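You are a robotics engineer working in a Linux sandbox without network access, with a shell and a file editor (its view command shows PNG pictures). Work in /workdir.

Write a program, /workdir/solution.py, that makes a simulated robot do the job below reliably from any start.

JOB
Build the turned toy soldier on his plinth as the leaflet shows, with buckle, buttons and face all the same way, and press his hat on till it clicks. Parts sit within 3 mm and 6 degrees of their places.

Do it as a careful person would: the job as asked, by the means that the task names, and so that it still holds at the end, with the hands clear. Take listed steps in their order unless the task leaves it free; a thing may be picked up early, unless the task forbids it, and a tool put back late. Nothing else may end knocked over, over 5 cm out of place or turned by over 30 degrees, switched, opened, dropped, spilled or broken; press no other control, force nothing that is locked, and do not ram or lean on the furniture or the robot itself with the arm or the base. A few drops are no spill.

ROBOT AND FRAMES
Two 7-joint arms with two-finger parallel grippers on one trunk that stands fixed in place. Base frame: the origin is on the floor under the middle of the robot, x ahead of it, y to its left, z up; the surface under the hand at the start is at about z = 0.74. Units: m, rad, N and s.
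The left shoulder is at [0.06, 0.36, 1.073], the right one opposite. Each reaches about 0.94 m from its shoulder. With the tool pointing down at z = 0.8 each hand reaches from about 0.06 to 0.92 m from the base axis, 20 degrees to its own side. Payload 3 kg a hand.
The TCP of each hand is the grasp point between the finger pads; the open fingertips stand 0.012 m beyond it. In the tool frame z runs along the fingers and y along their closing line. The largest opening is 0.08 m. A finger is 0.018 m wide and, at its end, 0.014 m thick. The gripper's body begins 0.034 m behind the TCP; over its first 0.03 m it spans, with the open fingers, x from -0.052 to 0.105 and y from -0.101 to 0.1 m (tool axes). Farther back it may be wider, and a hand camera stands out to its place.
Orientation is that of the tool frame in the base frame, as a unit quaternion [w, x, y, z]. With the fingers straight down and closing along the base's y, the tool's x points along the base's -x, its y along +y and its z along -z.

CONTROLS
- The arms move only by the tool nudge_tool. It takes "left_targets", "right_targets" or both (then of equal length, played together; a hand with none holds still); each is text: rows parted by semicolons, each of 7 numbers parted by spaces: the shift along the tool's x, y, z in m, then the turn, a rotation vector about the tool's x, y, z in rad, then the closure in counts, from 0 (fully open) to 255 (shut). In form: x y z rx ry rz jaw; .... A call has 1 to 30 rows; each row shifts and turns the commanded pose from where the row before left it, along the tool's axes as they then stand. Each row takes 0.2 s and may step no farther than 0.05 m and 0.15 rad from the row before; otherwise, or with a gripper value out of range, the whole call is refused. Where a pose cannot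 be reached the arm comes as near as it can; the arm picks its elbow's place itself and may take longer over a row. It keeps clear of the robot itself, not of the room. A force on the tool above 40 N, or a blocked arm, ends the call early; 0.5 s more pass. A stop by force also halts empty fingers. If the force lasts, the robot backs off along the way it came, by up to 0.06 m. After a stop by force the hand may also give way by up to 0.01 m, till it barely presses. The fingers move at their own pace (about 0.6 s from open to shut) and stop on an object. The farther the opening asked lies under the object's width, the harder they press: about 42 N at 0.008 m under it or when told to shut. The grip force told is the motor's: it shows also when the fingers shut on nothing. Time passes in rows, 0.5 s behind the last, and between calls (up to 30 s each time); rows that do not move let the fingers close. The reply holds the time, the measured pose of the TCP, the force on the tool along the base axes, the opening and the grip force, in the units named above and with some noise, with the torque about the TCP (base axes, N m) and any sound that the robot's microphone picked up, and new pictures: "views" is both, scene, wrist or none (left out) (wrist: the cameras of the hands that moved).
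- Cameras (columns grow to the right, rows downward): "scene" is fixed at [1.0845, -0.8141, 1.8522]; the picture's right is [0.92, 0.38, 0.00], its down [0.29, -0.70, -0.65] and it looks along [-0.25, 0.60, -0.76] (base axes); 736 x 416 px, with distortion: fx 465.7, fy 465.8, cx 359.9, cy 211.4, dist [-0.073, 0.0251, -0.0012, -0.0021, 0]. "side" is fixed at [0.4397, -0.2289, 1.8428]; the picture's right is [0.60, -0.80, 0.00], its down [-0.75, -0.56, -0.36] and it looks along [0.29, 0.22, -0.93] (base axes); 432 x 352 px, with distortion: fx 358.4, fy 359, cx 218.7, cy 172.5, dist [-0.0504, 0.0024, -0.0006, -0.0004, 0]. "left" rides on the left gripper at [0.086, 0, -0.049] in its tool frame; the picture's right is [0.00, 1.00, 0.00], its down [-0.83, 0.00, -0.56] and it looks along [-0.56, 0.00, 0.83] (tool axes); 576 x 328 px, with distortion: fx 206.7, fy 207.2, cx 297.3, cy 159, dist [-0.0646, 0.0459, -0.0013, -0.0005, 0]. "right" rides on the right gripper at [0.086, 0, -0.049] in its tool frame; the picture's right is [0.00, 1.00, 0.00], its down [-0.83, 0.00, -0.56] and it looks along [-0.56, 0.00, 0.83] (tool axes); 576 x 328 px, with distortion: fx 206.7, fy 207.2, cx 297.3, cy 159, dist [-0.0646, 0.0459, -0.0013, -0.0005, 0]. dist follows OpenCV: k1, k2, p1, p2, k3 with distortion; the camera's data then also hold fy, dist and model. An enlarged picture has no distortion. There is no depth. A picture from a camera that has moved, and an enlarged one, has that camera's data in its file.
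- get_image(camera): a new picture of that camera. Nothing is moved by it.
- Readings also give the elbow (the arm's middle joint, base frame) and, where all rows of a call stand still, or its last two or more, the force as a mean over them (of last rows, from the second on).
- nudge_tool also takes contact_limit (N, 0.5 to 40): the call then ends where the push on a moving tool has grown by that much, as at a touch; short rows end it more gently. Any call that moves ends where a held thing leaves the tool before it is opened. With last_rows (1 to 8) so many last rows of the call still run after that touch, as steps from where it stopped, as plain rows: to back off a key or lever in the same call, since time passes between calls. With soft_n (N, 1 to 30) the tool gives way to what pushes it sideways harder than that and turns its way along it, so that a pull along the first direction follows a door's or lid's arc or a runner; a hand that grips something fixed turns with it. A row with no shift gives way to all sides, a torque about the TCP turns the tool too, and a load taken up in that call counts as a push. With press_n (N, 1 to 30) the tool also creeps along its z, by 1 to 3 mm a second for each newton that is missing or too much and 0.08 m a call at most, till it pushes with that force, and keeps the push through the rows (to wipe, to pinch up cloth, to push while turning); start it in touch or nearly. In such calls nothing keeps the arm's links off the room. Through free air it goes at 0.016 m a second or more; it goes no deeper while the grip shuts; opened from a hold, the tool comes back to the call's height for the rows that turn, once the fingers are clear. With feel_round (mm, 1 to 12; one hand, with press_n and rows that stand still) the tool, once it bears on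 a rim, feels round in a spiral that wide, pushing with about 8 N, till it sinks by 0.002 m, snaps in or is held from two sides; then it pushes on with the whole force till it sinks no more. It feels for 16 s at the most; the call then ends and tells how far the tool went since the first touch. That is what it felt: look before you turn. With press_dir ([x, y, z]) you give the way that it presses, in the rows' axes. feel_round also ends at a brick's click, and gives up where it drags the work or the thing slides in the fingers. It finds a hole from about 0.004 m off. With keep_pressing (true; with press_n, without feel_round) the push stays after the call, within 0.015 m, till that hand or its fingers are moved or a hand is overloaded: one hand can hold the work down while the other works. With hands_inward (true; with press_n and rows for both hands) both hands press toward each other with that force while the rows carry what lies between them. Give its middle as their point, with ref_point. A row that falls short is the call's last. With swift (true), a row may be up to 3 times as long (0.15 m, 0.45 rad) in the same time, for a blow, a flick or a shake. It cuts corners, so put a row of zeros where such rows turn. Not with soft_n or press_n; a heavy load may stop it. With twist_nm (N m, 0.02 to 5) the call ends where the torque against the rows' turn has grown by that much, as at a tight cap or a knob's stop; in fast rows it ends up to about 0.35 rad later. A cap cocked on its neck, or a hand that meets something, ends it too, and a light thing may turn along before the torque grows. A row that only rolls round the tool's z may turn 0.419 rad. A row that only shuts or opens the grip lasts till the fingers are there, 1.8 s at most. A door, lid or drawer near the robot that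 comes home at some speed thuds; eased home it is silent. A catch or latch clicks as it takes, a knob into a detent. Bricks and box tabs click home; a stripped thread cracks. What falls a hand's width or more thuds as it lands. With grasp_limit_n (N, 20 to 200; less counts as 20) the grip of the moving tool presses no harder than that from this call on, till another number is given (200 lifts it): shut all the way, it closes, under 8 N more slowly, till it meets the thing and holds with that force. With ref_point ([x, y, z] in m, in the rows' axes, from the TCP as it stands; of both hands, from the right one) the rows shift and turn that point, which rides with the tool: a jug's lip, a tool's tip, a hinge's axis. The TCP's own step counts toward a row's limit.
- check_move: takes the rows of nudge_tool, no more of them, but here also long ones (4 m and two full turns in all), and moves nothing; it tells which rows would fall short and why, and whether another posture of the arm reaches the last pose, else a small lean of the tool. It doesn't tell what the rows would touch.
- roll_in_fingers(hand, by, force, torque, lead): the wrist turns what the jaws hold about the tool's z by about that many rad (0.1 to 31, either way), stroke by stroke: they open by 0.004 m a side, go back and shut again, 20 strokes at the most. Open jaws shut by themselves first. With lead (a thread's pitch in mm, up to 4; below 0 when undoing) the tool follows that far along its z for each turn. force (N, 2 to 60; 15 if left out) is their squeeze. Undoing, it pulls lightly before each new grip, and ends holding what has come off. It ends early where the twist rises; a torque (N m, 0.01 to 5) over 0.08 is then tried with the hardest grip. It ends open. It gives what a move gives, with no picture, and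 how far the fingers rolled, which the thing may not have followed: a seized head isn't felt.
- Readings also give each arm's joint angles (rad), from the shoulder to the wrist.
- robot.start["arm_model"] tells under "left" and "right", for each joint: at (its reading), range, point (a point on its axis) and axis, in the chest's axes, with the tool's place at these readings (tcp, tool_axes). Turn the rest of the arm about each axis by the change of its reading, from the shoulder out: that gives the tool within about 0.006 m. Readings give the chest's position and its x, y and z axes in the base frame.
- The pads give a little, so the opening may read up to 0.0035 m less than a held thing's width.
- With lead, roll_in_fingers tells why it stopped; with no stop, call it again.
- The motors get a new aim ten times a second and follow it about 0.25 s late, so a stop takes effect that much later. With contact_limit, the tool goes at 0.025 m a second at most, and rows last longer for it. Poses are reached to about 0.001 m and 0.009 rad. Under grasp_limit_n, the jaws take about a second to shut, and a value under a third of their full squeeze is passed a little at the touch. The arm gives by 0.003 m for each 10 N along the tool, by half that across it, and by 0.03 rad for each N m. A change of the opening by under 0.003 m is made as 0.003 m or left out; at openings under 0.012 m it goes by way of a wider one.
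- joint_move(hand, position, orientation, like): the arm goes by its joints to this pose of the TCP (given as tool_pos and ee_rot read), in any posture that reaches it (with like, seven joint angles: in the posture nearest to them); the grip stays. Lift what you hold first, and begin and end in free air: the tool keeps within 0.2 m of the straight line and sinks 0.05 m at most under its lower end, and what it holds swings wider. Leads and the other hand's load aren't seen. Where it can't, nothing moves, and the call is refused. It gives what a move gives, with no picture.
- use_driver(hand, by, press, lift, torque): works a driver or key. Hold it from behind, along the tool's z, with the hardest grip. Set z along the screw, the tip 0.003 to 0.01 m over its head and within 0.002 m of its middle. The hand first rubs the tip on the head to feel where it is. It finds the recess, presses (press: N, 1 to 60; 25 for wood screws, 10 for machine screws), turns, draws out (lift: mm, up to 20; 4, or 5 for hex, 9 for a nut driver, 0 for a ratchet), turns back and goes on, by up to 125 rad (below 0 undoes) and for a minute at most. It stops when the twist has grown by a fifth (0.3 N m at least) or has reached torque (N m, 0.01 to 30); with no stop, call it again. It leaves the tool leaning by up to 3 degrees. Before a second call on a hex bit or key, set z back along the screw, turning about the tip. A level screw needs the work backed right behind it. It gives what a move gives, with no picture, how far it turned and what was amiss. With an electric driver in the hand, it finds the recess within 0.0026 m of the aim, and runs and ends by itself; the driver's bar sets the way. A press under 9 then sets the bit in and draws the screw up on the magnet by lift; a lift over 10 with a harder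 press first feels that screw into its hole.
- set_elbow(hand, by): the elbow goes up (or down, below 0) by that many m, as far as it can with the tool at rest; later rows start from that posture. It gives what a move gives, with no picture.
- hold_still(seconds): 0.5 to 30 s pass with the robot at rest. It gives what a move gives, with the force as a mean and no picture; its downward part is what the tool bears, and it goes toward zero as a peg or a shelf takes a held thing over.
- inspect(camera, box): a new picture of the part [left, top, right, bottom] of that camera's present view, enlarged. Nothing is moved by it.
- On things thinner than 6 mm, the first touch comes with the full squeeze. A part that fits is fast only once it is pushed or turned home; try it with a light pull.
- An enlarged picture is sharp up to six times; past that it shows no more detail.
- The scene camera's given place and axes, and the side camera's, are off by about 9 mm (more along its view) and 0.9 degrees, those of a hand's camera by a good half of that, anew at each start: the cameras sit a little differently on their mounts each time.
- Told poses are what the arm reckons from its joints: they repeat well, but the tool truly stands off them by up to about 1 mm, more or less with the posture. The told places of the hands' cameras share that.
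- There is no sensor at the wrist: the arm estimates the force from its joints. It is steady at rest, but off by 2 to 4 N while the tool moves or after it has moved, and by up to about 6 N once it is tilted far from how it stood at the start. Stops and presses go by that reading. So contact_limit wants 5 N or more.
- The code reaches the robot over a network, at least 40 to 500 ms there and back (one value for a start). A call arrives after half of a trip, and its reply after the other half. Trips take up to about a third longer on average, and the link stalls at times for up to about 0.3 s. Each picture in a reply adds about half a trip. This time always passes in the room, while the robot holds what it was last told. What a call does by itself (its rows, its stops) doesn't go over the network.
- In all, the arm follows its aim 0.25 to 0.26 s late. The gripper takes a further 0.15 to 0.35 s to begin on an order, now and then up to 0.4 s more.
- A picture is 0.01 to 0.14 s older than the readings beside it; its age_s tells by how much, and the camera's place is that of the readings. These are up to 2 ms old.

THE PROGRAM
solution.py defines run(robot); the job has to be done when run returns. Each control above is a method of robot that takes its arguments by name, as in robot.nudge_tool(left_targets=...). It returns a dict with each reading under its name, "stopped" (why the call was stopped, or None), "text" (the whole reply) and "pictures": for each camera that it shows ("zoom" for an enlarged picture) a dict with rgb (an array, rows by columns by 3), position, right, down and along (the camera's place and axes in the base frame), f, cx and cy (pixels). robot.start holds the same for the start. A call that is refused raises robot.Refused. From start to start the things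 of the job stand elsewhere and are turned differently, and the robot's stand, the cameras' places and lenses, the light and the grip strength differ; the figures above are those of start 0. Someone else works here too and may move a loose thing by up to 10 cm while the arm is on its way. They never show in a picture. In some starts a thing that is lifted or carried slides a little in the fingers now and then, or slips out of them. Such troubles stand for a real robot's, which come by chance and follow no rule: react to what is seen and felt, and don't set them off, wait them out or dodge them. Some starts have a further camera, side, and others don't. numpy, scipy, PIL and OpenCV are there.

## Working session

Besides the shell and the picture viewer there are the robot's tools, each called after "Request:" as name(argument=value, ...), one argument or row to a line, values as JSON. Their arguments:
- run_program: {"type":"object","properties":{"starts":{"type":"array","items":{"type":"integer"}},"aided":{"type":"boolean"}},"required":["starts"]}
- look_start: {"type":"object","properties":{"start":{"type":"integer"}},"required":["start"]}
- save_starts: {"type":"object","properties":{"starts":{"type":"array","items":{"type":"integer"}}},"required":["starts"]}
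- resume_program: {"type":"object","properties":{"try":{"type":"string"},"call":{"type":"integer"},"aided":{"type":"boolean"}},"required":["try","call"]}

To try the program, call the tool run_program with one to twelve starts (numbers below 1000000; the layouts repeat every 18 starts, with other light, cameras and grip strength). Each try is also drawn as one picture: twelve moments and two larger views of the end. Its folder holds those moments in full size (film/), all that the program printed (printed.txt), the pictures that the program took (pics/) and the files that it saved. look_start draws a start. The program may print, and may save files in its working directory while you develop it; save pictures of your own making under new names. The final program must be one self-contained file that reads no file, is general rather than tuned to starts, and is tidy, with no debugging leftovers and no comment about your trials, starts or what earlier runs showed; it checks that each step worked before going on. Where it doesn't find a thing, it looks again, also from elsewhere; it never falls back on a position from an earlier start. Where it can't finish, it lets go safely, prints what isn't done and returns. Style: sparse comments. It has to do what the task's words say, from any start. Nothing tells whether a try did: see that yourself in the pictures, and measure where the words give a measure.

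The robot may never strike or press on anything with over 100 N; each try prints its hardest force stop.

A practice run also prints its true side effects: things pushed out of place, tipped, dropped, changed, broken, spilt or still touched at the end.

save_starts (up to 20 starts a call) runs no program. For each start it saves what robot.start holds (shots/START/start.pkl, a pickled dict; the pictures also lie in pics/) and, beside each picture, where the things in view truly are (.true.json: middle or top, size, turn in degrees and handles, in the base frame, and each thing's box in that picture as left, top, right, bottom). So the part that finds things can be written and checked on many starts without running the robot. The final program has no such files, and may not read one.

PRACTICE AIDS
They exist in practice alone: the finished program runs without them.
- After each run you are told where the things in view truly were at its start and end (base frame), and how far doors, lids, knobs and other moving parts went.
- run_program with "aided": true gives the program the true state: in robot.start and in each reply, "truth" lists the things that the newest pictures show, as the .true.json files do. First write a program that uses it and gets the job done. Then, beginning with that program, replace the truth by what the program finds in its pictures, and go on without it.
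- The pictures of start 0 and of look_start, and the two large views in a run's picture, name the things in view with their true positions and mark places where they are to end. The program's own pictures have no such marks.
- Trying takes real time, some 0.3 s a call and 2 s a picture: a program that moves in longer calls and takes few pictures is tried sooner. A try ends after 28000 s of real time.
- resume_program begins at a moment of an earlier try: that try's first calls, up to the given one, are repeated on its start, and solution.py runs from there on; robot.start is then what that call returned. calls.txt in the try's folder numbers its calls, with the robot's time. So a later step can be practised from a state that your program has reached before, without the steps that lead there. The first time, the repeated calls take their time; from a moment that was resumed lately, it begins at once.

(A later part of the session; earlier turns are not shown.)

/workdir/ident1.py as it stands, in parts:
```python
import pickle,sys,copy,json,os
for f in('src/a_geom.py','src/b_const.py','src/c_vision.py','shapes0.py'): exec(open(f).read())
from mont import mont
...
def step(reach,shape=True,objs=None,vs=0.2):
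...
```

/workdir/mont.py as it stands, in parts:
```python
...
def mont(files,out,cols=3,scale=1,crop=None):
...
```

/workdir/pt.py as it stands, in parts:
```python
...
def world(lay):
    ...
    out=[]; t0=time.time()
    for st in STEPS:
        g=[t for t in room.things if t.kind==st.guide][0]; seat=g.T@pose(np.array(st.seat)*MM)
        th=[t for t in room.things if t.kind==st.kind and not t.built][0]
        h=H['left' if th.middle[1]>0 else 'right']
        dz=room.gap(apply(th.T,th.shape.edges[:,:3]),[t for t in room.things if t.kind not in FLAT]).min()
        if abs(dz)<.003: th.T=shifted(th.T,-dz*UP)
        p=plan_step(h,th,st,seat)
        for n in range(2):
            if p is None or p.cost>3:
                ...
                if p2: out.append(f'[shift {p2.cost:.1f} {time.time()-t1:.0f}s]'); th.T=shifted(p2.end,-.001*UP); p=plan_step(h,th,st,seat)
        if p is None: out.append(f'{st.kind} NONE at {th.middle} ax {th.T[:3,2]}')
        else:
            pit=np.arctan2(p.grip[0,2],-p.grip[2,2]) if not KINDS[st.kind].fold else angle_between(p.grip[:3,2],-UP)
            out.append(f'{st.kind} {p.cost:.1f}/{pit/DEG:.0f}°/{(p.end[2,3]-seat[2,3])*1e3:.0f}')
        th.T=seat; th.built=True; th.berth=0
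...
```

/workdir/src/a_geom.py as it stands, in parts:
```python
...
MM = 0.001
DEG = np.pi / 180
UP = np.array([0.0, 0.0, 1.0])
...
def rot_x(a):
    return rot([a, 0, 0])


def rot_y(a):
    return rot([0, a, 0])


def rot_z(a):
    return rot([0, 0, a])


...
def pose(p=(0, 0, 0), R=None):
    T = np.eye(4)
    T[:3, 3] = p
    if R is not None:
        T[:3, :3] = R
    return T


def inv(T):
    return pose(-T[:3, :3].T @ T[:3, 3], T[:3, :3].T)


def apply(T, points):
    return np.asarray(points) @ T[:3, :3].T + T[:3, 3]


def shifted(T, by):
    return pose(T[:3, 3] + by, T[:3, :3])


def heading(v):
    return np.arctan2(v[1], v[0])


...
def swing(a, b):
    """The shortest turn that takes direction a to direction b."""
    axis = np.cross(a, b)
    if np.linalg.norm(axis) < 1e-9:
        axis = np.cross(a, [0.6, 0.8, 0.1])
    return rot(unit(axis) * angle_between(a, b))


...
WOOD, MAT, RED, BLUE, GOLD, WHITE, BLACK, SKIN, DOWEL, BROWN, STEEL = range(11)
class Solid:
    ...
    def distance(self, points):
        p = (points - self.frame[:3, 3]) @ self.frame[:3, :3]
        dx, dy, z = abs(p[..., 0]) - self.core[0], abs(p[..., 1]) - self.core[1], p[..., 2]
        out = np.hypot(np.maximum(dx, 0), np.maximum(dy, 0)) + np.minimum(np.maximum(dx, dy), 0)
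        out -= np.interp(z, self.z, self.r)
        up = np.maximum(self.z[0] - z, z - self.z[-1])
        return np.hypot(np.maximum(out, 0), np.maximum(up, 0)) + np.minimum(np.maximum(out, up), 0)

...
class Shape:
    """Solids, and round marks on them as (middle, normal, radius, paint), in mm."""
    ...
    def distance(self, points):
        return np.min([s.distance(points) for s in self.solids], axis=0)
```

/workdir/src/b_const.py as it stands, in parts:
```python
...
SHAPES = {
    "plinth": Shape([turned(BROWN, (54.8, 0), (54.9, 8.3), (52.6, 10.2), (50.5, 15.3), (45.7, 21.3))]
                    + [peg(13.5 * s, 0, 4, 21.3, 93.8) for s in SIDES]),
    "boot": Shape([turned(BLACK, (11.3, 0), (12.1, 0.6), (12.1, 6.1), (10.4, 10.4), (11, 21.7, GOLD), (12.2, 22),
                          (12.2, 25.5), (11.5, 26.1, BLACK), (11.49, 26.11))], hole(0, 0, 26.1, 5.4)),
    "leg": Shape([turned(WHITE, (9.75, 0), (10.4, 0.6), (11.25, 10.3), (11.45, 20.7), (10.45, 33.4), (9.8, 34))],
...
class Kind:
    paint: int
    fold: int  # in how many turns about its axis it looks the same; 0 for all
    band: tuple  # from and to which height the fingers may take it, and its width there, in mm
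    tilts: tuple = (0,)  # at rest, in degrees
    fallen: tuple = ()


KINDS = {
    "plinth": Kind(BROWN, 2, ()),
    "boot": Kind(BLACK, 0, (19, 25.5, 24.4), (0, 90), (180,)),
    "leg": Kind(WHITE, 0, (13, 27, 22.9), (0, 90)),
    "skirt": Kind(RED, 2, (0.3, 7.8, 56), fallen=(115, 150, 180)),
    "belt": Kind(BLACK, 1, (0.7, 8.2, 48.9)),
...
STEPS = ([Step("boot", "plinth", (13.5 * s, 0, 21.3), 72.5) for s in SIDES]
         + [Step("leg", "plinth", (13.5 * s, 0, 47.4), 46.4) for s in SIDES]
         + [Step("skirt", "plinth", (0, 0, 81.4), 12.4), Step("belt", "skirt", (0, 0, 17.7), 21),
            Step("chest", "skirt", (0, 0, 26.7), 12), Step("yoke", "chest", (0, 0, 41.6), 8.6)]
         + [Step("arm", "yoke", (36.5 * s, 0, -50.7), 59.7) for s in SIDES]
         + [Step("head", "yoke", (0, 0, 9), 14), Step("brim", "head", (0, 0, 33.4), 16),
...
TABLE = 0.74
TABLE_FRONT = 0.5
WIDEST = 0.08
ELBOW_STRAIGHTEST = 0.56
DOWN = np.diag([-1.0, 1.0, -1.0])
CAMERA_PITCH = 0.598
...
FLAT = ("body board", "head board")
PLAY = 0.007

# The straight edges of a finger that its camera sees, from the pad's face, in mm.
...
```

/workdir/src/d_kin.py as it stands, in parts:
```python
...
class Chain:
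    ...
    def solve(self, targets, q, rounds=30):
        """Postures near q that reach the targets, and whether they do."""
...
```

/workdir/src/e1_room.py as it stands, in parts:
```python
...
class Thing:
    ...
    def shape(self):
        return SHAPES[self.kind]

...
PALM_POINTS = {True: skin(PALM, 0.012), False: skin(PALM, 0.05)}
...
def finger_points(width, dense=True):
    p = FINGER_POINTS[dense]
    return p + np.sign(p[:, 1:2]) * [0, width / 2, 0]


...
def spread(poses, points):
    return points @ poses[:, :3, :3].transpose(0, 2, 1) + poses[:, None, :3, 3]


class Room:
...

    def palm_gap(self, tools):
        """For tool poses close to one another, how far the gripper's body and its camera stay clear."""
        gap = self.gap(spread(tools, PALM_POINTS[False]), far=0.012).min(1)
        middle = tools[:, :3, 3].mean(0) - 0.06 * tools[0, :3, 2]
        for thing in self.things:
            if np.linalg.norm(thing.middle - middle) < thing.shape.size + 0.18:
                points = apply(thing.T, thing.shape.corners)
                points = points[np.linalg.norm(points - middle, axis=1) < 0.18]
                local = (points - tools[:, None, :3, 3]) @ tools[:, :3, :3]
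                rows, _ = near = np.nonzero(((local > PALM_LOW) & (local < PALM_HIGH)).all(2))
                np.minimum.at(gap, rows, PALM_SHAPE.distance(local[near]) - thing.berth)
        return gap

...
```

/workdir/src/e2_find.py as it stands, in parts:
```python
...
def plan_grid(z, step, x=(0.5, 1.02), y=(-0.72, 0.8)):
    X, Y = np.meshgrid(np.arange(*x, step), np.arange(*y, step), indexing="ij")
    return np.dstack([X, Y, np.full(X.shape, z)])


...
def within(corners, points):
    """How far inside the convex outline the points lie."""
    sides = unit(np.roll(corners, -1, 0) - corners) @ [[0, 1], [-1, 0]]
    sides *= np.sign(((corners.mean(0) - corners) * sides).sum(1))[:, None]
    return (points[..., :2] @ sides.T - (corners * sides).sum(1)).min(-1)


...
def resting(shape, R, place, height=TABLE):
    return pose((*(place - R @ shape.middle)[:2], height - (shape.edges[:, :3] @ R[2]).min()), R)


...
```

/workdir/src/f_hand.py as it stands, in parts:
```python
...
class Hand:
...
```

View /workdir/v/a.png

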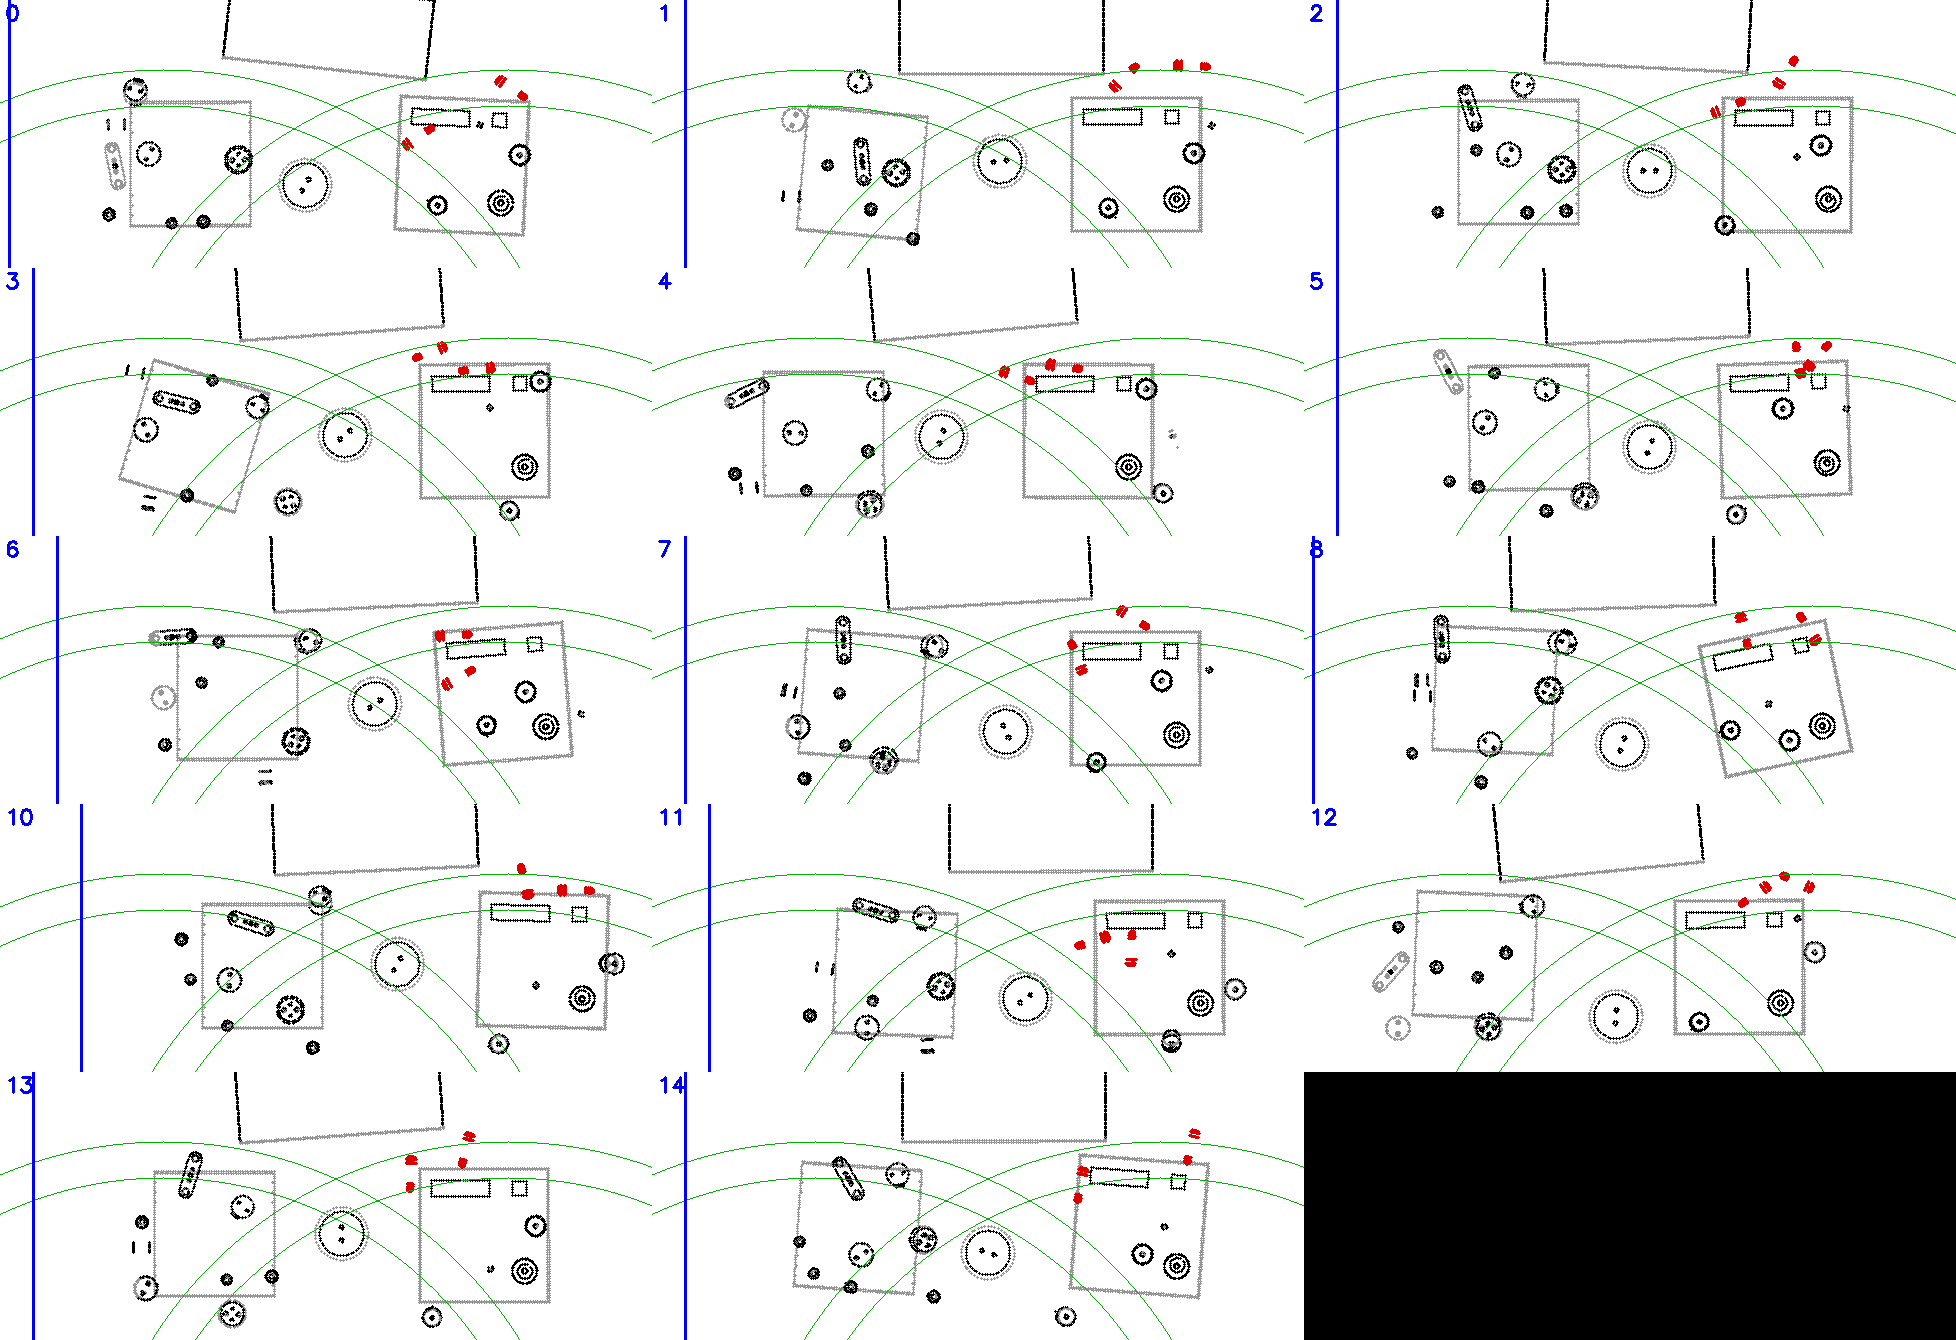

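```bash
cd /workdir; python3 - <<'E'
p='src/b_const.py'; s=open(p).read()
s=s.replace('''    band: tuple  # from and to which height the fingers may take it, and its width there, in mm
''','''    bands: tuple  # from and to which height the fingers may take it, and its width there; the first is for building
''')
import re
for k,new in {"boot":"[(19, 25.5, 24.4)]","leg":"[(13, 27, 22.9)]","skirt":"[(0.3, 7.8, 56)]","belt":"[(0.7, 8.2, 48.9)]","chest":"[(22, 37, 52.2)]","yoke":"[(12.5, 21.8, 8)]",
  "arm":"[(59.7, 68.1, 20.9), (38, 50, 12.7), (26, 38, 12.7), (14, 26, 12.7)]","head":"[(11, 28, 39.2)]","brim":"[(0.8, 3.9, 51.8)]","hat":"[(26, 32.6, 42.4)]","plume":"[(20.6, 28, 15.8)]"}.items():
    s=re.sub(r'("%s": Kind\(\w+, \d, )\([^)]*\)'%k,lambda m:m.group(1)+new,s)
s=s.replace('Kind(BROWN, 2, ())','Kind(BROWN, 2, [])').replace('bands: tuple','bands: list').replace('PLAY = 0.007\n','')
open(p,'w').write(s)
E
cat > src/g_plan.py <<'E'
# ---------------------------------------------------------------- choosing a grip

@dataclass
class Grips:
    """Tool poses in the part's frame, by turn and by place on the pads, and how poor a hold each is."""
    poses: np.ndarray
    cost: np.ndarray
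    width: float
    opening: float


@lru_cache(None)
def side_grips(kind, band=0, rough=False):
    """A rough grip may press on buckle, buttons or nose; it will do to shift a part, but not to build it in."""
    low, high, width = KINDS[kind].bands[band]
    fold = KINDS[kind].fold
    sides = [a for a in range(0, 360 // fold, 15) if fold == 2 or rough or abs(a % 180 - 90) <= 30] if fold else [0]
    steepest = 150 if rough or not fold else 70
    middles = np.array([(x, 0, z) for x in (-5, -2.5, 0, 2.5, 5) for z in np.arange(3, 11.1)])
    line = np.linspace(low - high, high - low, 21)[:, None] / 2
    poses, costs = [], []
    for side, pitch in itertools.product(sides, range(-steepest, steepest + 1, 10)):
        R = rot_z(side * DEG) @ rot_y(pitch * DEG) @ DOWN
        p = middles[:, None] + line * R[2]
        held = ((abs(p[..., 0]) < 7.5) & (p[..., 2] > -5) & (p[..., 2] < 10.5)).mean(1) * (high - low)
        poses.append([pose(((low + high) / 2 * UP - R @ m) * MM, R) for m in middles])
        cost = 1.2 * (1 - held / (high - low)) + 0.03 * np.hypot(middles[:, 0], middles[:, 2] - 3)
        cost += (0.15 * (pitch * DEG) ** 2 if not rough else 0) + (fold == 1 and abs(side % 180 - 90) > 30)
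        cost[(held < min(4.0, 0.9 * (high - low))) | (middles[:, 0] != 0) & (pitch == 0)] = np.inf
        costs.append(cost)
    return Grips(np.array(poses), np.array(costs), width * MM, (width + (10 if fold == 1 else 7)) * MM)


def end_grips(kind):
    length = SHAPES[kind].height
    middles = np.array([(x, 0, z) for x in (-4, 0, 4) for z in (3, 6, 9, 11, 13)]) * MM
    poses = [[pose(length / 2 * UP - R @ m, R) for m in middles] for R in (rot_x(np.pi / 2), rot_x(-np.pi / 2))]
    return Grips(np.array(poses), np.tile(50 * np.linalg.norm(middles, axis=1), (2, 1)), length, length + 0.007)


def spins(kind, T):
    """All poses that the part's symmetry makes the same as T."""
    return [T @ pose(R=rot_z(a)) for a in np.linspace(0, 2 * np.pi, KINDS[kind].fold or 24, endpoint=False)]


def backed(T, by):
    return T @ pose((0, 0, -by))


class Site:
    """The cost of each grip on a thing in any of several poses, worked out closely only on demand."""

    def __init__(self, hand, thing, grips, poses, cost, opening, rise, taking):
        self.hand, self.thing, self.opening, self.rise, self.taking = hand, thing, opening, rise, taking
        self.tools = np.array(poses) @ grips.poses[:, :, None]
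        self.cost = cost + np.zeros(self.tools.shape[:3])
        lowest = (self.tools[..., 2, :3] @ finger_points(opening, dense=False).T).min(-1) + self.tools[..., 2, 3]
        self.cost[(self.tools[..., 2, 2] > 0.2) | (lowest < TABLE + CLEARANCE)] = np.inf
        turn, which = np.nonzero(np.isfinite(self.cost).any(1))
        if len(turn):
            tools = self.tools[turn, np.where(np.isfinite(self.cost), lowest, 0)[turn, :, which].argmax(1), which]
            clear = hand.room.gap(spread(tools, PALM_POINTS[False]), [thing], far=0.001).min(1) > -0.002
            reach = np.full(len(tools), np.inf)
            if clear.any():
                reach[clear] = hand.postures(tools[clear], 5, travel=0.03)[1]
            self.cost[turn, :, which] += reach[:, None]
        self.tight, self.stage = np.zeros(self.cost.shape), np.zeros(self.cost.shape, int)

    def total(self):
        return self.cost + self.tight + 0.05 * (2 - self.stage)

    def refine(self, index):
        """First the hand in all grips of that turn at once, then this grip with its ways in and out."""
        if self.stage[index] == 0:
            index = (index[0], np.flatnonzero(np.isfinite(self.cost[index[0], :, index[2]])), index[2])
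            gap = self.gaps(self.tools[index])
        else:
            tool = self.tools[index]
            raised = np.array([shifted(tool, s * self.rise * UP) for s in (0.15, 0.4, 0.7, 1)])
            gap = min(self.gaps(np.array([backed(tool, d) for d in (0, 0.008, 0.018, 0.032, 0.05)])).min(),
                      self.gaps(raised, carrying=True).min())
        self.tight[index] = np.where(gap > CLEARANCE, 0.5 * (1 - gap / 0.008) ** 2, np.inf)
        self.stage[index] += 1

    def gaps(self, tools, carrying=False):
        room, thing = self.hand.room, self.thing
        fingers, own = spread(tools, finger_points(self.opening)), self.taking and not carrying
        gap = np.minimum(room.gap(fingers, [thing], far=0.008).min(1), room.palm_gap(tools, [] if own else [thing]) - 0.002)
        return np.where(thing.shape.distance(apply(inv(thing.T), fingers)).min(1) > CLEARANCE, gap, 0) if own else gap

    def posture(self, index):
        """A posture from which all the straight moves of this grip can be made."""
        tool = self.tools[index]
        q, cost = self.hand.postures(tool[None], 16, travel=0.03)
        ends = np.array([backed(tool, 0.05), lifted(self.hand, tool, self.rise, self.taking)])
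        return q[0] if np.isfinite(cost[0]) and self.hand.chain.solve(ends, np.repeat(q, 2, 0))[1].all() else None


def lifted(hand, tool, rise, taking):
    return shifted(tool, rise * UP)


@dataclass
class Plan:
    hand: Hand
    cost: float
    grips: Grips
    opening: float
    take: np.ndarray  # the tool in the frame of the thing as it lies
    grip: np.ndarray  # the tool in the frame of the thing once it is held
    end: np.ndarray
    postures: list


def plan_move(hand, thing, grips, ends, extra, rise, held=None, opening=None):
    """The best grip that takes the thing and leaves it in one of the end poses, or None.

    The closing fingers may first turn the thing into the pose that it is held in."""
    starts, opening = spins(thing.kind, thing.T if held is None else held), opening or grips.opening
    take = Site(hand, thing, grips, starts, grips.cost[..., None], opening, 0.03, True)
    while np.isfinite(take.total().min()) and take.stage.flat[take.total().argmin()] < 2:
        take.refine(np.unravel_index(take.total().argmin(), take.cost.shape))
    if np.isinf(take.total().min()):
        return None
    possible = np.where(np.isfinite(take.total()).any(2), 0, np.inf)
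    sites = [take, Site(hand, thing, grips, ends, possible[..., None] + extra, grips.opening, rise, False)]
    for _ in range(3000):
        costs = [site.total() for site in sites]
        total = costs[0].min(2) + costs[1].min(2)
        if np.isinf(total.min()):
            break
        g = np.unravel_index(total.argmin(), total.shape)
        picks = [(*g, cost[g].argmin()) for cost in costs]
        stages = [site.stage[index] for site, index in zip(sites, picks)]
        if min(stages) < 2:
            sites[np.argmin(stages)].refine(picks[np.argmin(stages)])
            continue
        postures = [site.posture(index) for site, index in zip(sites, picks)]
        if all(q is not None for q in postures):
            return Plan(hand, total[g], grips, opening, inv(thing.T) @ take.tools[picks[0]], grips.poses[g],
                        ends[picks[1][2]], postures)
        for site, index, q in zip(sites, picks, postures):
            if q is None:
                site.cost[index[0], :, index[2]] = np.inf
    return None


def plan_step(hand, thing, step, seat):
    drops = (0.001, 0.006, 0.012) if step.depth > 40 else (0.001,)
    ends = [shifted(T, drop * UP) for drop in drops for T in spins(step.kind, seat)]
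    extra = np.array([40 * (T[2, 3] - seat[2, 3]) for T in ends])
    return plan_move(hand, thing, side_grips(step.kind), ends, extra, step.depth * MM + 0.015)


def free_spots(room, thing, hands):
    """Level places that lie well clear of everything else, within easy reach of all these hands."""
    size, ring = thing.shape.size, np.linspace(0, 2 * np.pi, 16, endpoint=False)
    ring = np.c_[np.cos(ring), np.sin(ring), 0 * ring] * (size + 0.006) + 0.002 * UP
    spots = np.concatenate([plan_grid(z, 0.015).reshape(-1, 3) for z in (TABLE, TABLE + 0.009)])
    spots = spots[(abs(room.gap(spots[:, None] + ring, [thing]) - 0.002) < 0.001).all(1) & (within(room.top, spots) > size + 0.015)]
    apart = np.min([np.linalg.norm((spots - t.middle)[:, :2], axis=1) - t.shape.size - 0.05 * t.built
                    for t in room.things if t is not thing and t.kind in KINDS], axis=0) - size
    apart = np.minimum(apart, room.gap(spots + 0.03 * UP, [thing], far=0.021) * 4 - 0.014)
    cost = 25 * np.maximum(0.07 - apart, 0) + 8 * np.maximum(spots[:, 1] + 0.2 - room.wall, 0)
    cost += sum(8 * abs(np.linalg.norm((spots - hand.chain.shoulder)[:, :2], axis=1) - 0.62) for hand in hands)
    cost += 2 * np.linalg.norm(spots - thing.middle, axis=1) + 20 * np.maximum(0.07 - within(room.top, spots), 0)
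    cost[apart < 0.015] = np.inf
    for _ in range(3):
        if np.isfinite(cost.min()):
            spot = spots[cost.argmin()]
            cost[np.linalg.norm(spots - spot, axis=1) < 0.07] = np.inf
            yield spot


def handy_poses(thing, spot, builder):
    """Poses at the spot, with their costs: upright, or else lying with the top toward the builder's shoulder."""
    kind, poses, costs = KINDS[thing.kind], [], []
    if 0 in kind.tilts:
        front = heading(spot - builder.chain.shoulder) + np.pi / 2
        for yaw in np.arange(-180, 180, 45 if kind.fold else 15) * DEG:
            poses.append(pose(spot, rot_z(front + yaw)))
            costs.append(0.3 * np.sin(yaw) ** 2 * (kind.fold == 1))
    if thing.T[2, 2] < 0.7:
        for tilt in [t for t in kind.tilts + kind.fallen if 70 < t < 100]:
            for yaw in np.arange(-180, 180, 30) * DEG:
                R = rot_z(heading(spot - builder.chain.shoulder) - np.pi / 2 + yaw) @ rot_x(tilt * DEG)
                for roll in np.arange(0, 360, 90 if kind.fold else 15) * DEG:
                    poses.append(resting(thing.shape, R @ rot_z(roll), spot, spot[2]))
                    costs.append(1 + 0.6 * yaw ** 2)
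    return [shifted(T, 0.001 * UP) for T in poses], np.array(costs)


def rough_holds(room, thing):
    """Ways to take the thing, the plainest first: grips, the pose it turns into as the fingers shut, the opening."""
    kind = KINDS[thing.kind]
    families = [side_grips(thing.kind, band, True) for band in range(len(kind.bands))]
    yield from ((grips, None, None) for grips in families + [end_grips(thing.kind)] * (thing.kind in ("boot", "leg")))
    if abs(thing.T[2, 2]) < 0.5 and not kind.fold:
        for leeway, skew in itertools.product((0.002, 0.012), (15, -15, 30, -30, 45, -45, 58, -58)):
            for grips, (low, high, _) in zip(families, kind.bands):
                pivot = apply(thing.T, (low + high) / 2 * MM * UP)
                turned_by = [pose(pivot, rot_z(s * skew * DEG)) @ pose(-pivot) @ thing.T for s in (0.5, 1)]
                opening = grips.width / np.cos(skew * DEG) + 0.022 * abs(np.tan(skew * DEG)) + 0.007
                if opening < WIDEST and room.gap(spread(np.array(turned_by), thing.shape.spots[:, :3]), [thing]).min() > -leeway:
                    yield grips, turned_by[1], opening


def plan_shift(hand, thing, builder):
    """A move to a free place where the builder can take the thing well."""
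    places = [handy_poses(thing, spot, builder) for spot in free_spots(hand.room, thing, {hand, builder})]
    for grips, held, opening in rough_holds(hand.room, thing):
        for ends, extra in places:
            plan = plan_move(hand, thing, grips, ends, extra, 0.03, held, opening)
            if plan:
                return plan
    return None
E
python3 - <<'E'
p='/workdir/src/e1_room.py'; s=open(p).read()
s=s.replace("def palm_gap(self, tools):","def palm_gap(self, tools, skip):").replace("PALM_POINTS[False]), far=0.012)","PALM_POINTS[False]), skip, far=0.012)").replace("            if np.linalg.norm(thing.middle - middle) <","            if thing not in skip and np.linalg.norm(thing.middle - middle) <")
open(p,'w').write(s)
p='/workdir/src/b_const.py'; s=open(p).read()
s=s.replace("WIDEST = 0.08\n","WIDEST = 0.08\nCLEARANCE = 0.0012\n")
open(p,'w').write(s)
p='/workdir/pt.py'; s=open(p).read()
a=s.index("        p=plan_step(h,th,st,seat)\n"); b=s.index("        if p is None: out.append")
s=s[:a]+'''        far=lambda h:np.linalg.norm((pl.T[:3,3]-h.chain.shoulder)[:2])
        b=h if far(h)<.78 else min(H.values(),key=far)
        p=plan_step(h,th,st,seat) or (plan_step(b,th,st,seat) if b is not h else None)
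        for n in range(2):
            if p is None or p.cost>3:
                t1=time.time(); p2=plan_shift(h,th,b)
                if p2: out.append(f'[shift {p2.cost:.1f} w{p2.grips.width*1e3:.0f} o{p2.opening*1e3:.0f} {time.time()-t1:.0f}s]'); th.T=shifted(p2.end,-.001*UP); p=plan_step(b,th,st,seat)
                else: break
'''+s[b:]
s=s.replace("out.append(f'{st.kind} {p.cost","p.cost>1.3 and out.append(f'{st.kind} {p.cost")
open(p,'w').write(s)
E
export OMP_NUM_THREADS=1 OPENBLAS_NUM_THREADS=1; (timeout 550 python3 pt.py 0 1 2 3 4 5 6 > v/o1.txt 2>&1 &  timeout 550 python3 pt.py 7 8 10 11 12 13 14 > v/o2.txt 2>&1; wait); cat v/o1.txt v/o2.txt
```

```text
0 23s leg 1.3/-70°/1 | [shift 2.2 w13 o20 1s]
1 25s [shift 2.2 w49 o59 1s] | [shift 1.9 w21 o59 1s] | arm NONE at [ 0.94 -0.43  0.75] ax [0.04 1.   0.09]
2 20s [shift 1.7 w21 o44 1s] | [shift 2.5 w21 o44 5s]
3 43s boot 1.3/-70°/1 | arm NONE at [ 0.9  -0.19  0.75] ax [ 0.36 -0.93  0.09] | arm NONE at [ 0.87 -0.29  0.76] ax [ 0.1  -0.99  0.09]
4 39s leg 1.6/-70°/12 | arm NONE at [ 0.87 -0.16  0.76] ax [0.13 0.99 0.09] | [shift 2.1 w13 o20 1s]
5 24s [shift 2.1 w13 o20 3s] | [shift 2.4 w13 o20 1s]
6 17s boot 1.9/-70°/6 | [shift 2.2 w49 o59 1s] | arm 2.1/90°/6
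7 18s [shift 2.1 w49 o59 2s] | [shift 4.1 w13 o26 1s]
8 25s [shift 1.8 w26 o33 1s] | leg 1.4/-70°/1 | [shift 2.0 w13 o20 3s] | [shift 2.5 w21 o28 0s]
10 28s [shift 1.2 w49 o59 2s] | arm NONE at [ 0.9  -0.5   0.75] ax [0.02 1.   0.09] | arm 1.3/-60°/12
11 18s boot 1.5/-70°/1 | arm 1.3/-80°/12
12 16s [shift 2.1 w21 o44 2s] | [shift 2.9 w13 o20 1s]
13 21s arm NONE at [ 0.92 -0.27  0.75] ax [ 0.97 -0.24  0.09] | [shift 1.9 w21 o28 0s]
14 18s [shift 1.5 w13 o20 4s] | [shift 2.6 w13 o20 1s]
```

```bash
cd /workdir; cat > pm2.py <<'E'
from pt import *
def zoom(room,c,sc=2200,r=.15):
    im=np.full((int(1.6*r*sc),int(2*r*sc),3),255,np.uint8)
    px=lambda p:np.c_[(c[1]+r-p[:,1])*sc,(c[0]+.6*r-p[:,0])*sc].astype(int)
    for t in room.things:
        if t.kind=='arm':
            for so in t.shape.solids:
                P=apply(t.T,Shape([so]).edges[:,:3]); cv2.polylines(im,[cv2.convexHull(px(P))],True,(0,0,220),1)
        else:
            P=apply(t.T,t.shape.corners)
            for q,z in zip(px(P),P[:,2]): cv2.circle(im,tuple(q),1,(150,150,150) if z<.7505 else (0,0,0),-1)
    for rr in(.8,.85,.9): cv2.circle(im,tuple(px(np.array([[.06,-.36]]))[0]),int(rr*sc),(0,180,0),1)
    return im
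ims=[]
for lay in (1,3,4,10,13,7):
    room=world(lay)[1]; A=[t for t in room.things if t.kind=='arm']; c=np.mean([a.middle for a in A],0)
    im=zoom(room,c); cv2.putText(im,str(lay),(5,20),0,.7,(255,0,0),2); ims.append(im)
    print(lay,[(apply(a.T,[[0,0,.0058],[0,0,.064]])[:,2]*1e3-740).round() for a in A])
mont(ims,'v/a.png',3)
rb,room=world(1); h=Hand(rb,'right',room)
for tilt in(0,10,20,25,30,35,40,45,50):
    o=[]
    for flip in(0,1,.5):
        R=rot_y(-tilt*DEG)@rot_z(np.pi*flip)@DOWN
        X=np.arange(.74,1.05,.003); T=np.array([pose((x,-.36,.755),R) for x in X]); room.things=[]
        q,c=h.postures(T,12); o.append(X[np.isfinite(c)].max()-.06)
    print(tilt,np.array(o)*1000)
E
python3 pm2.py
```

```text
1 [array([ 5., 10.]), array([ 5., 10.])]
3 [array([ 5., 10.]), array([14., 19.])]
4 [array([14., 19.]), array([18., 11.])]
10 [array([ 6., 11.]), array([ 6., 19.])]
13 [array([ 6., 11.]), array([ 6., 11.])]
7 [array([14., 19.]), array([ 5., 10.])]
0 [797. 797. 797.]
10 [827. 827. 827.]
20 [854. 854. 854.]
25 [866. 866. 866.]
30 [875. 875. 875.]
35 [881. 881. 881.]
40 [884. 884. 884.]
45 [887. 887. 887.]
50 [887. 887. 887.]
```

View /workdir/v/a.png

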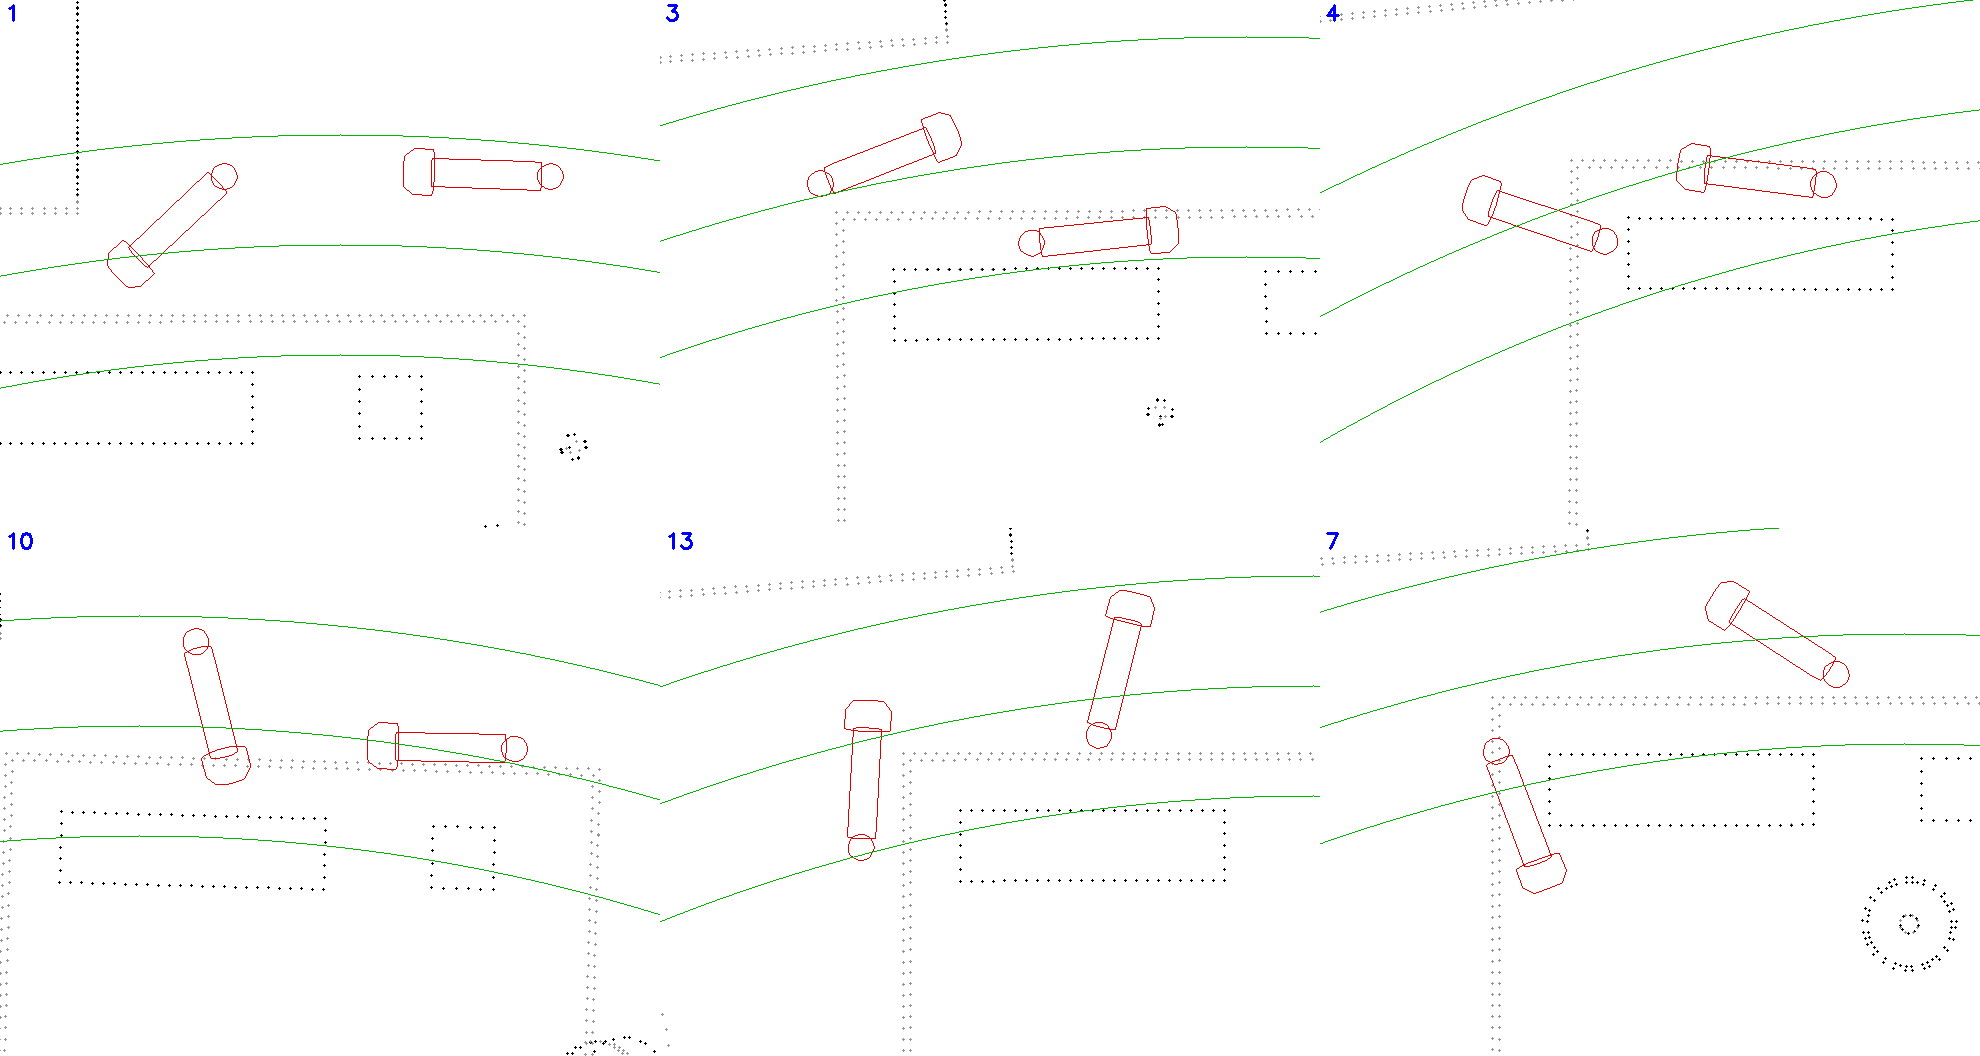

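```bash
cd /workdir; python3 - <<'E'
p='src/g_plan.py'; s=open(p).read()
a=s.index('def end_grips'); b=s.index('def backed')
s=s[:a]+'''def end_grips(kind):
    length = SHAPES[kind].height
    depths = (4, 6, 7.5, 8.5, 9.5) if kind == "arm" else (3, 6, 9, 11, 13)
    middles = np.array([(x, 0, z) for x in (-6, -4.5, -2.5, 0, 2.5, 4.5, 6) for z in depths]) * MM
    poses = [[pose(length / 2 * UP - R @ m, R) for m in middles] for R in (rot_x(np.pi / 2), rot_x(-np.pi / 2))]
    cost = 150 * np.maximum(abs(middles[:, 0]) + 0.003, middles[:, 2])
    return Grips(np.array(poses), np.tile(cost, (2, 1)), length, min(length + 0.008, WIDEST))


def spins(kind, T, steps=24):
    """All poses that the part's symmetry makes the same as T."""
    return [T @ pose(R=rot_z(a)) for a in np.linspace(0, 2 * np.pi, KINDS[kind].fold or steps, endpoint=False)]


def turned_about(T, pivot, R):
    return pose(pivot, R) @ pose(-pivot) @ T


'''+s[b:]
s=s.replace("starts, opening = spins(thing.kind, thing.T if held is None else held), opening or grips.opening","starts, opening = spins(thing.kind, thing.T if held is None else held, 48 if opening else 24), opening or grips.opening")
a=s.index('    yield from ((grips, None'); b=s.index('        for leeway')
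s=s[:a]+'''    yield from ((grips, thing.T, grips.opening) for grips in families)
    if abs(thing.T[2, 2]) < 0.5 and not kind.fold:
        if thing.kind in ("arm", "boot", "leg"):
            axis, grips = thing.T[:3, 2], end_grips(thing.kind)
            yield grips, thing.T, grips.opening
            if abs(axis[2]) < 0.13:
                yield grips, turned_about(thing.T, thing.T[:3, 3], swing(axis, axis * (1, 1, 0))), grips.opening
'''+s[b:]
s=s.replace("[pose(pivot, rot_z(s * skew * DEG)) @ pose(-pivot) @ thing.T for s in (0.5, 1)]","[turned_about(thing.T, pivot, rot_z(s * skew * DEG)) for s in (0.5, 1)]")
s=s.replace("return [shifted(T, 0.001 * UP) for T in poses], np.array(costs)","return [shifted(T, (0.001 if T[2, 2] > 0.7 else 0.003) * UP) for T in poses], np.array(costs)")
s=s.replace('''def lifted(hand, tool, rise, taking):
    return shifted(tool, rise * UP)


''','').replace("lifted(self.hand, tool, self.rise, self.taking)","shifted(tool, self.rise * UP)")
open(p,'w').write(s)
p='pt.py'; s=open(p).read()
s=s.replace("th.T=shifted(p2.end,-.001*UP)","th.T=shifted(p2.end,-(.001 if p2.end[2,2]>.7 else .003)*UP)")
s=s.replace("    for st in STEPS:\n","    for st in STEPS:\n        if os.environ.get('K',st.kind)!=st.kind:\n            th=[t for t in room.things if t.kind==st.kind and not t.built][0]; th.T=[t for t in room.things if t.kind==st.guide][0].T@pose(np.array(st.seat)*MM); th.built=True; th.berth=0; continue\n")
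open(p,'w').write(s)
E
export OMP_NUM_THREADS=1 OPENBLAS_NUM_THREADS=1 K=arm; (timeout 550 python3 pt.py 0 1 2 3 4 5 6 > v/o1.txt 2>&1 &  timeout 550 python3 pt.py 7 8 10 11 12 13 14 > v/o2.txt 2>&1; wait); cat v/o1.txt v/o2.txt
```

```text
0 4s [shift 2.5 w21 o28 1s]
1 16s [shift 1.6 w21 o59 2s] | arm NONE at [ 0.94 -0.43  0.75] ax [0.04 1.   0.09]
2 4s [shift 2.3 w21 o35 1s] | [shift 2.4 w21 o28 1s]
3 17s [shift 2.5 w13 o66 5s] | [shift 3.0 w72 o80 8s]
4 43s arm NONE at [ 0.87 -0.16  0.76] ax [0.13 0.99 0.09] | [shift 1.9 w13 o20 1s]
5 12s [shift 2.0 w13 o20 5s] | [shift 2.4 w13 o20 3s]
6 2s arm 2.1/90°/6
7 5s [shift 4.0 w13 o26 2s]
8 10s [shift 1.9 w13 o20 6s] | [shift 2.3 w21 o28 0s]
10 4s [shift 2.9 w72 o80 1s] | arm 1.3/-60°/12
11 4s arm 1.3/-80°/12
12 6s [shift 3.5 w72 o80 1s] | [shift 2.8 w13 o20 2s]
13 5s [shift 2.5 w13 o20 1s] | [shift 1.7 w21 o28 1s]
14 11s [shift 1.5 w13 o20 6s] | [shift 1.9 w13 o20 1s]
```

```bash
cd /workdir; cat > pd.py <<'E'
from pt import *
lay=int(sys.argv[1]); k=int(sys.argv[2])
rb,room=world(lay); h=Hand(rb,'right',room)
th=[t for t in room.things if t.kind=='arm'][k]
dz=room.gap(apply(th.T,th.shape.edges[:,:3]),[t for t in room.things if t.kind not in FLAT]).min(); th.T=shifted(th.T,-dz*UP); print(th.middle,dz)
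g=end_grips('arm'); axis=th.T[:3,2]; held=turned_about(th.T, th.T[:3, 3], swing(axis, axis * (1, 1, 0)))
for T in spins('arm',held,48):
  for turn in(0,1):
    tools=T@g.poses[turn]; z=tools[0,:3,2]
    if z[2]<-.6 and z[0]>-.05:
        fg=room.gap(spread(tools,finger_points(.08)),[th],far=.01).min(1); own=th.shape.distance(apply(inv(th.T),spread(tools,finger_points(.08)))).min(1)
        pg=room.palm_gap(tools,[]); q,c=h.postures(tools,8); ok=fg>.0012
        print(f'tilt {np.arccos(-z[2])/DEG:.0f} camx {tools[0,0,0]:.1f} fingers {fg.max()*1e3:.1f} n {ok.sum()} own {own.min()*1e3:.1f} palm {pg.max()*1e3:.1f} ik {np.isfinite(c).sum()} both {(ok&np.isfinite(c)&(pg>.0032)).sum()}')
E
python3 pd.py 1 1; python3 pd.py 4 0
```

```text
[ 0.94 -0.43  0.75] -0.0006296361644654302
tilt 51 camx 0.6 fingers 1.5 n 1 own 3.6 palm -0.3 ik 0 both 0
tilt 43 camx 0.7 fingers 1.6 n 1 own 3.6 palm 4.9 ik 0 both 0
tilt 36 camx 0.8 fingers 1.7 n 1 own 3.6 palm 12.0 ik 22 both 0
tilt 28 camx 0.9 fingers 1.8 n 1 own 3.6 palm 12.0 ik 0 both 0
tilt 21 camx 0.9 fingers 2.0 n 2 own 3.6 palm 12.0 ik 0 both 0
tilt 13 camx 1.0 fingers 2.3 n 4 own 3.6 palm 12.0 ik 0 both 0
tilt 6 camx 1.0 fingers 2.7 n 10 own 3.6 palm 12.0 ik 0 both 0
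tilt 2 camx 1.0 fingers 2.9 n 14 own 3.6 palm 12.0 ik 0 both 0
tilt 51 camx -0.6 fingers 1.5 n 1 own 3.6 palm -29.7 ik 0 both 0
tilt 43 camx -0.7 fingers 1.6 n 1 own 3.6 palm -16.9 ik 0 both 0
tilt 36 camx -0.8 fingers 1.7 n 1 own 3.6 palm -3.8 ik 22 both 0
tilt 28 camx -0.9 fingers 1.8 n 1 own 3.6 palm 0.7 ik 0 both 0
tilt 21 camx -0.9 fingers 2.0 n 2 own 3.6 palm 10.8 ik 0 both 0
tilt 13 camx -1.0 fingers 2.3 n 4 own 3.6 palm 12.0 ik 0 both 0
tilt 6 camx -1.0 fingers 2.7 n 10 own 3.6 palm 12.0 ik 0 both 0
tilt 2 camx -1.0 fingers 2.9 n 14 own 3.6 palm 12.0 ik 0 both 0
[ 0.87 -0.16  0.76] -0.00012257658438818292
tilt 2 camx -1.0 fingers 2.8 n 6 own 3.6 palm 12.0 ik 0 both 0
tilt 47 camx 0.7 fingers -7.2 n 0 own 3.6 palm -4.1 ik 35 both 0
tilt 40 camx 0.8 fingers -5.1 n 0 own 3.6 palm 1.3 ik 35 both 0
tilt 32 camx 0.8 fingers -2.7 n 0 own 3.6 palm 6.2 ik 35 both 0
tilt 25 camx 0.9 fingers -0.8 n 0 own 3.6 palm 10.6 ik 35 both 0
tilt 17 camx 0.9 fingers 1.2 n 1 own 3.6 palm 12.0 ik 35 both 1
tilt 10 camx 1.0 fingers 2.5 n 4 own 3.6 palm 12.0 ik 0 both 0
tilt 2 camx 1.0 fingers 2.8 n 6 own 3.6 palm 12.0 ik 0 both 0
tilt 47 camx -0.7 fingers -7.2 n 0 own 3.6 palm -15.5 ik 35 both 0
tilt 40 camx -0.8 fingers -5.1 n 0 own 3.6 palm -3.0 ik 35 both 0
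tilt 32 camx -0.8 fingers -2.7 n 0 own 3.6 palm 2.2 ik 35 both 0
tilt 25 camx -0.9 fingers -0.8 n 0 own 3.6 palm 10.6 ik 35 both 0
tilt 17 camx -0.9 fingers 1.2 n 1 own 3.6 palm 12.0 ik 35 both 1
tilt 10 camx -1.0 fingers 2.5 n 4 own 3.6 palm 12.0 ik 0 both 0
```

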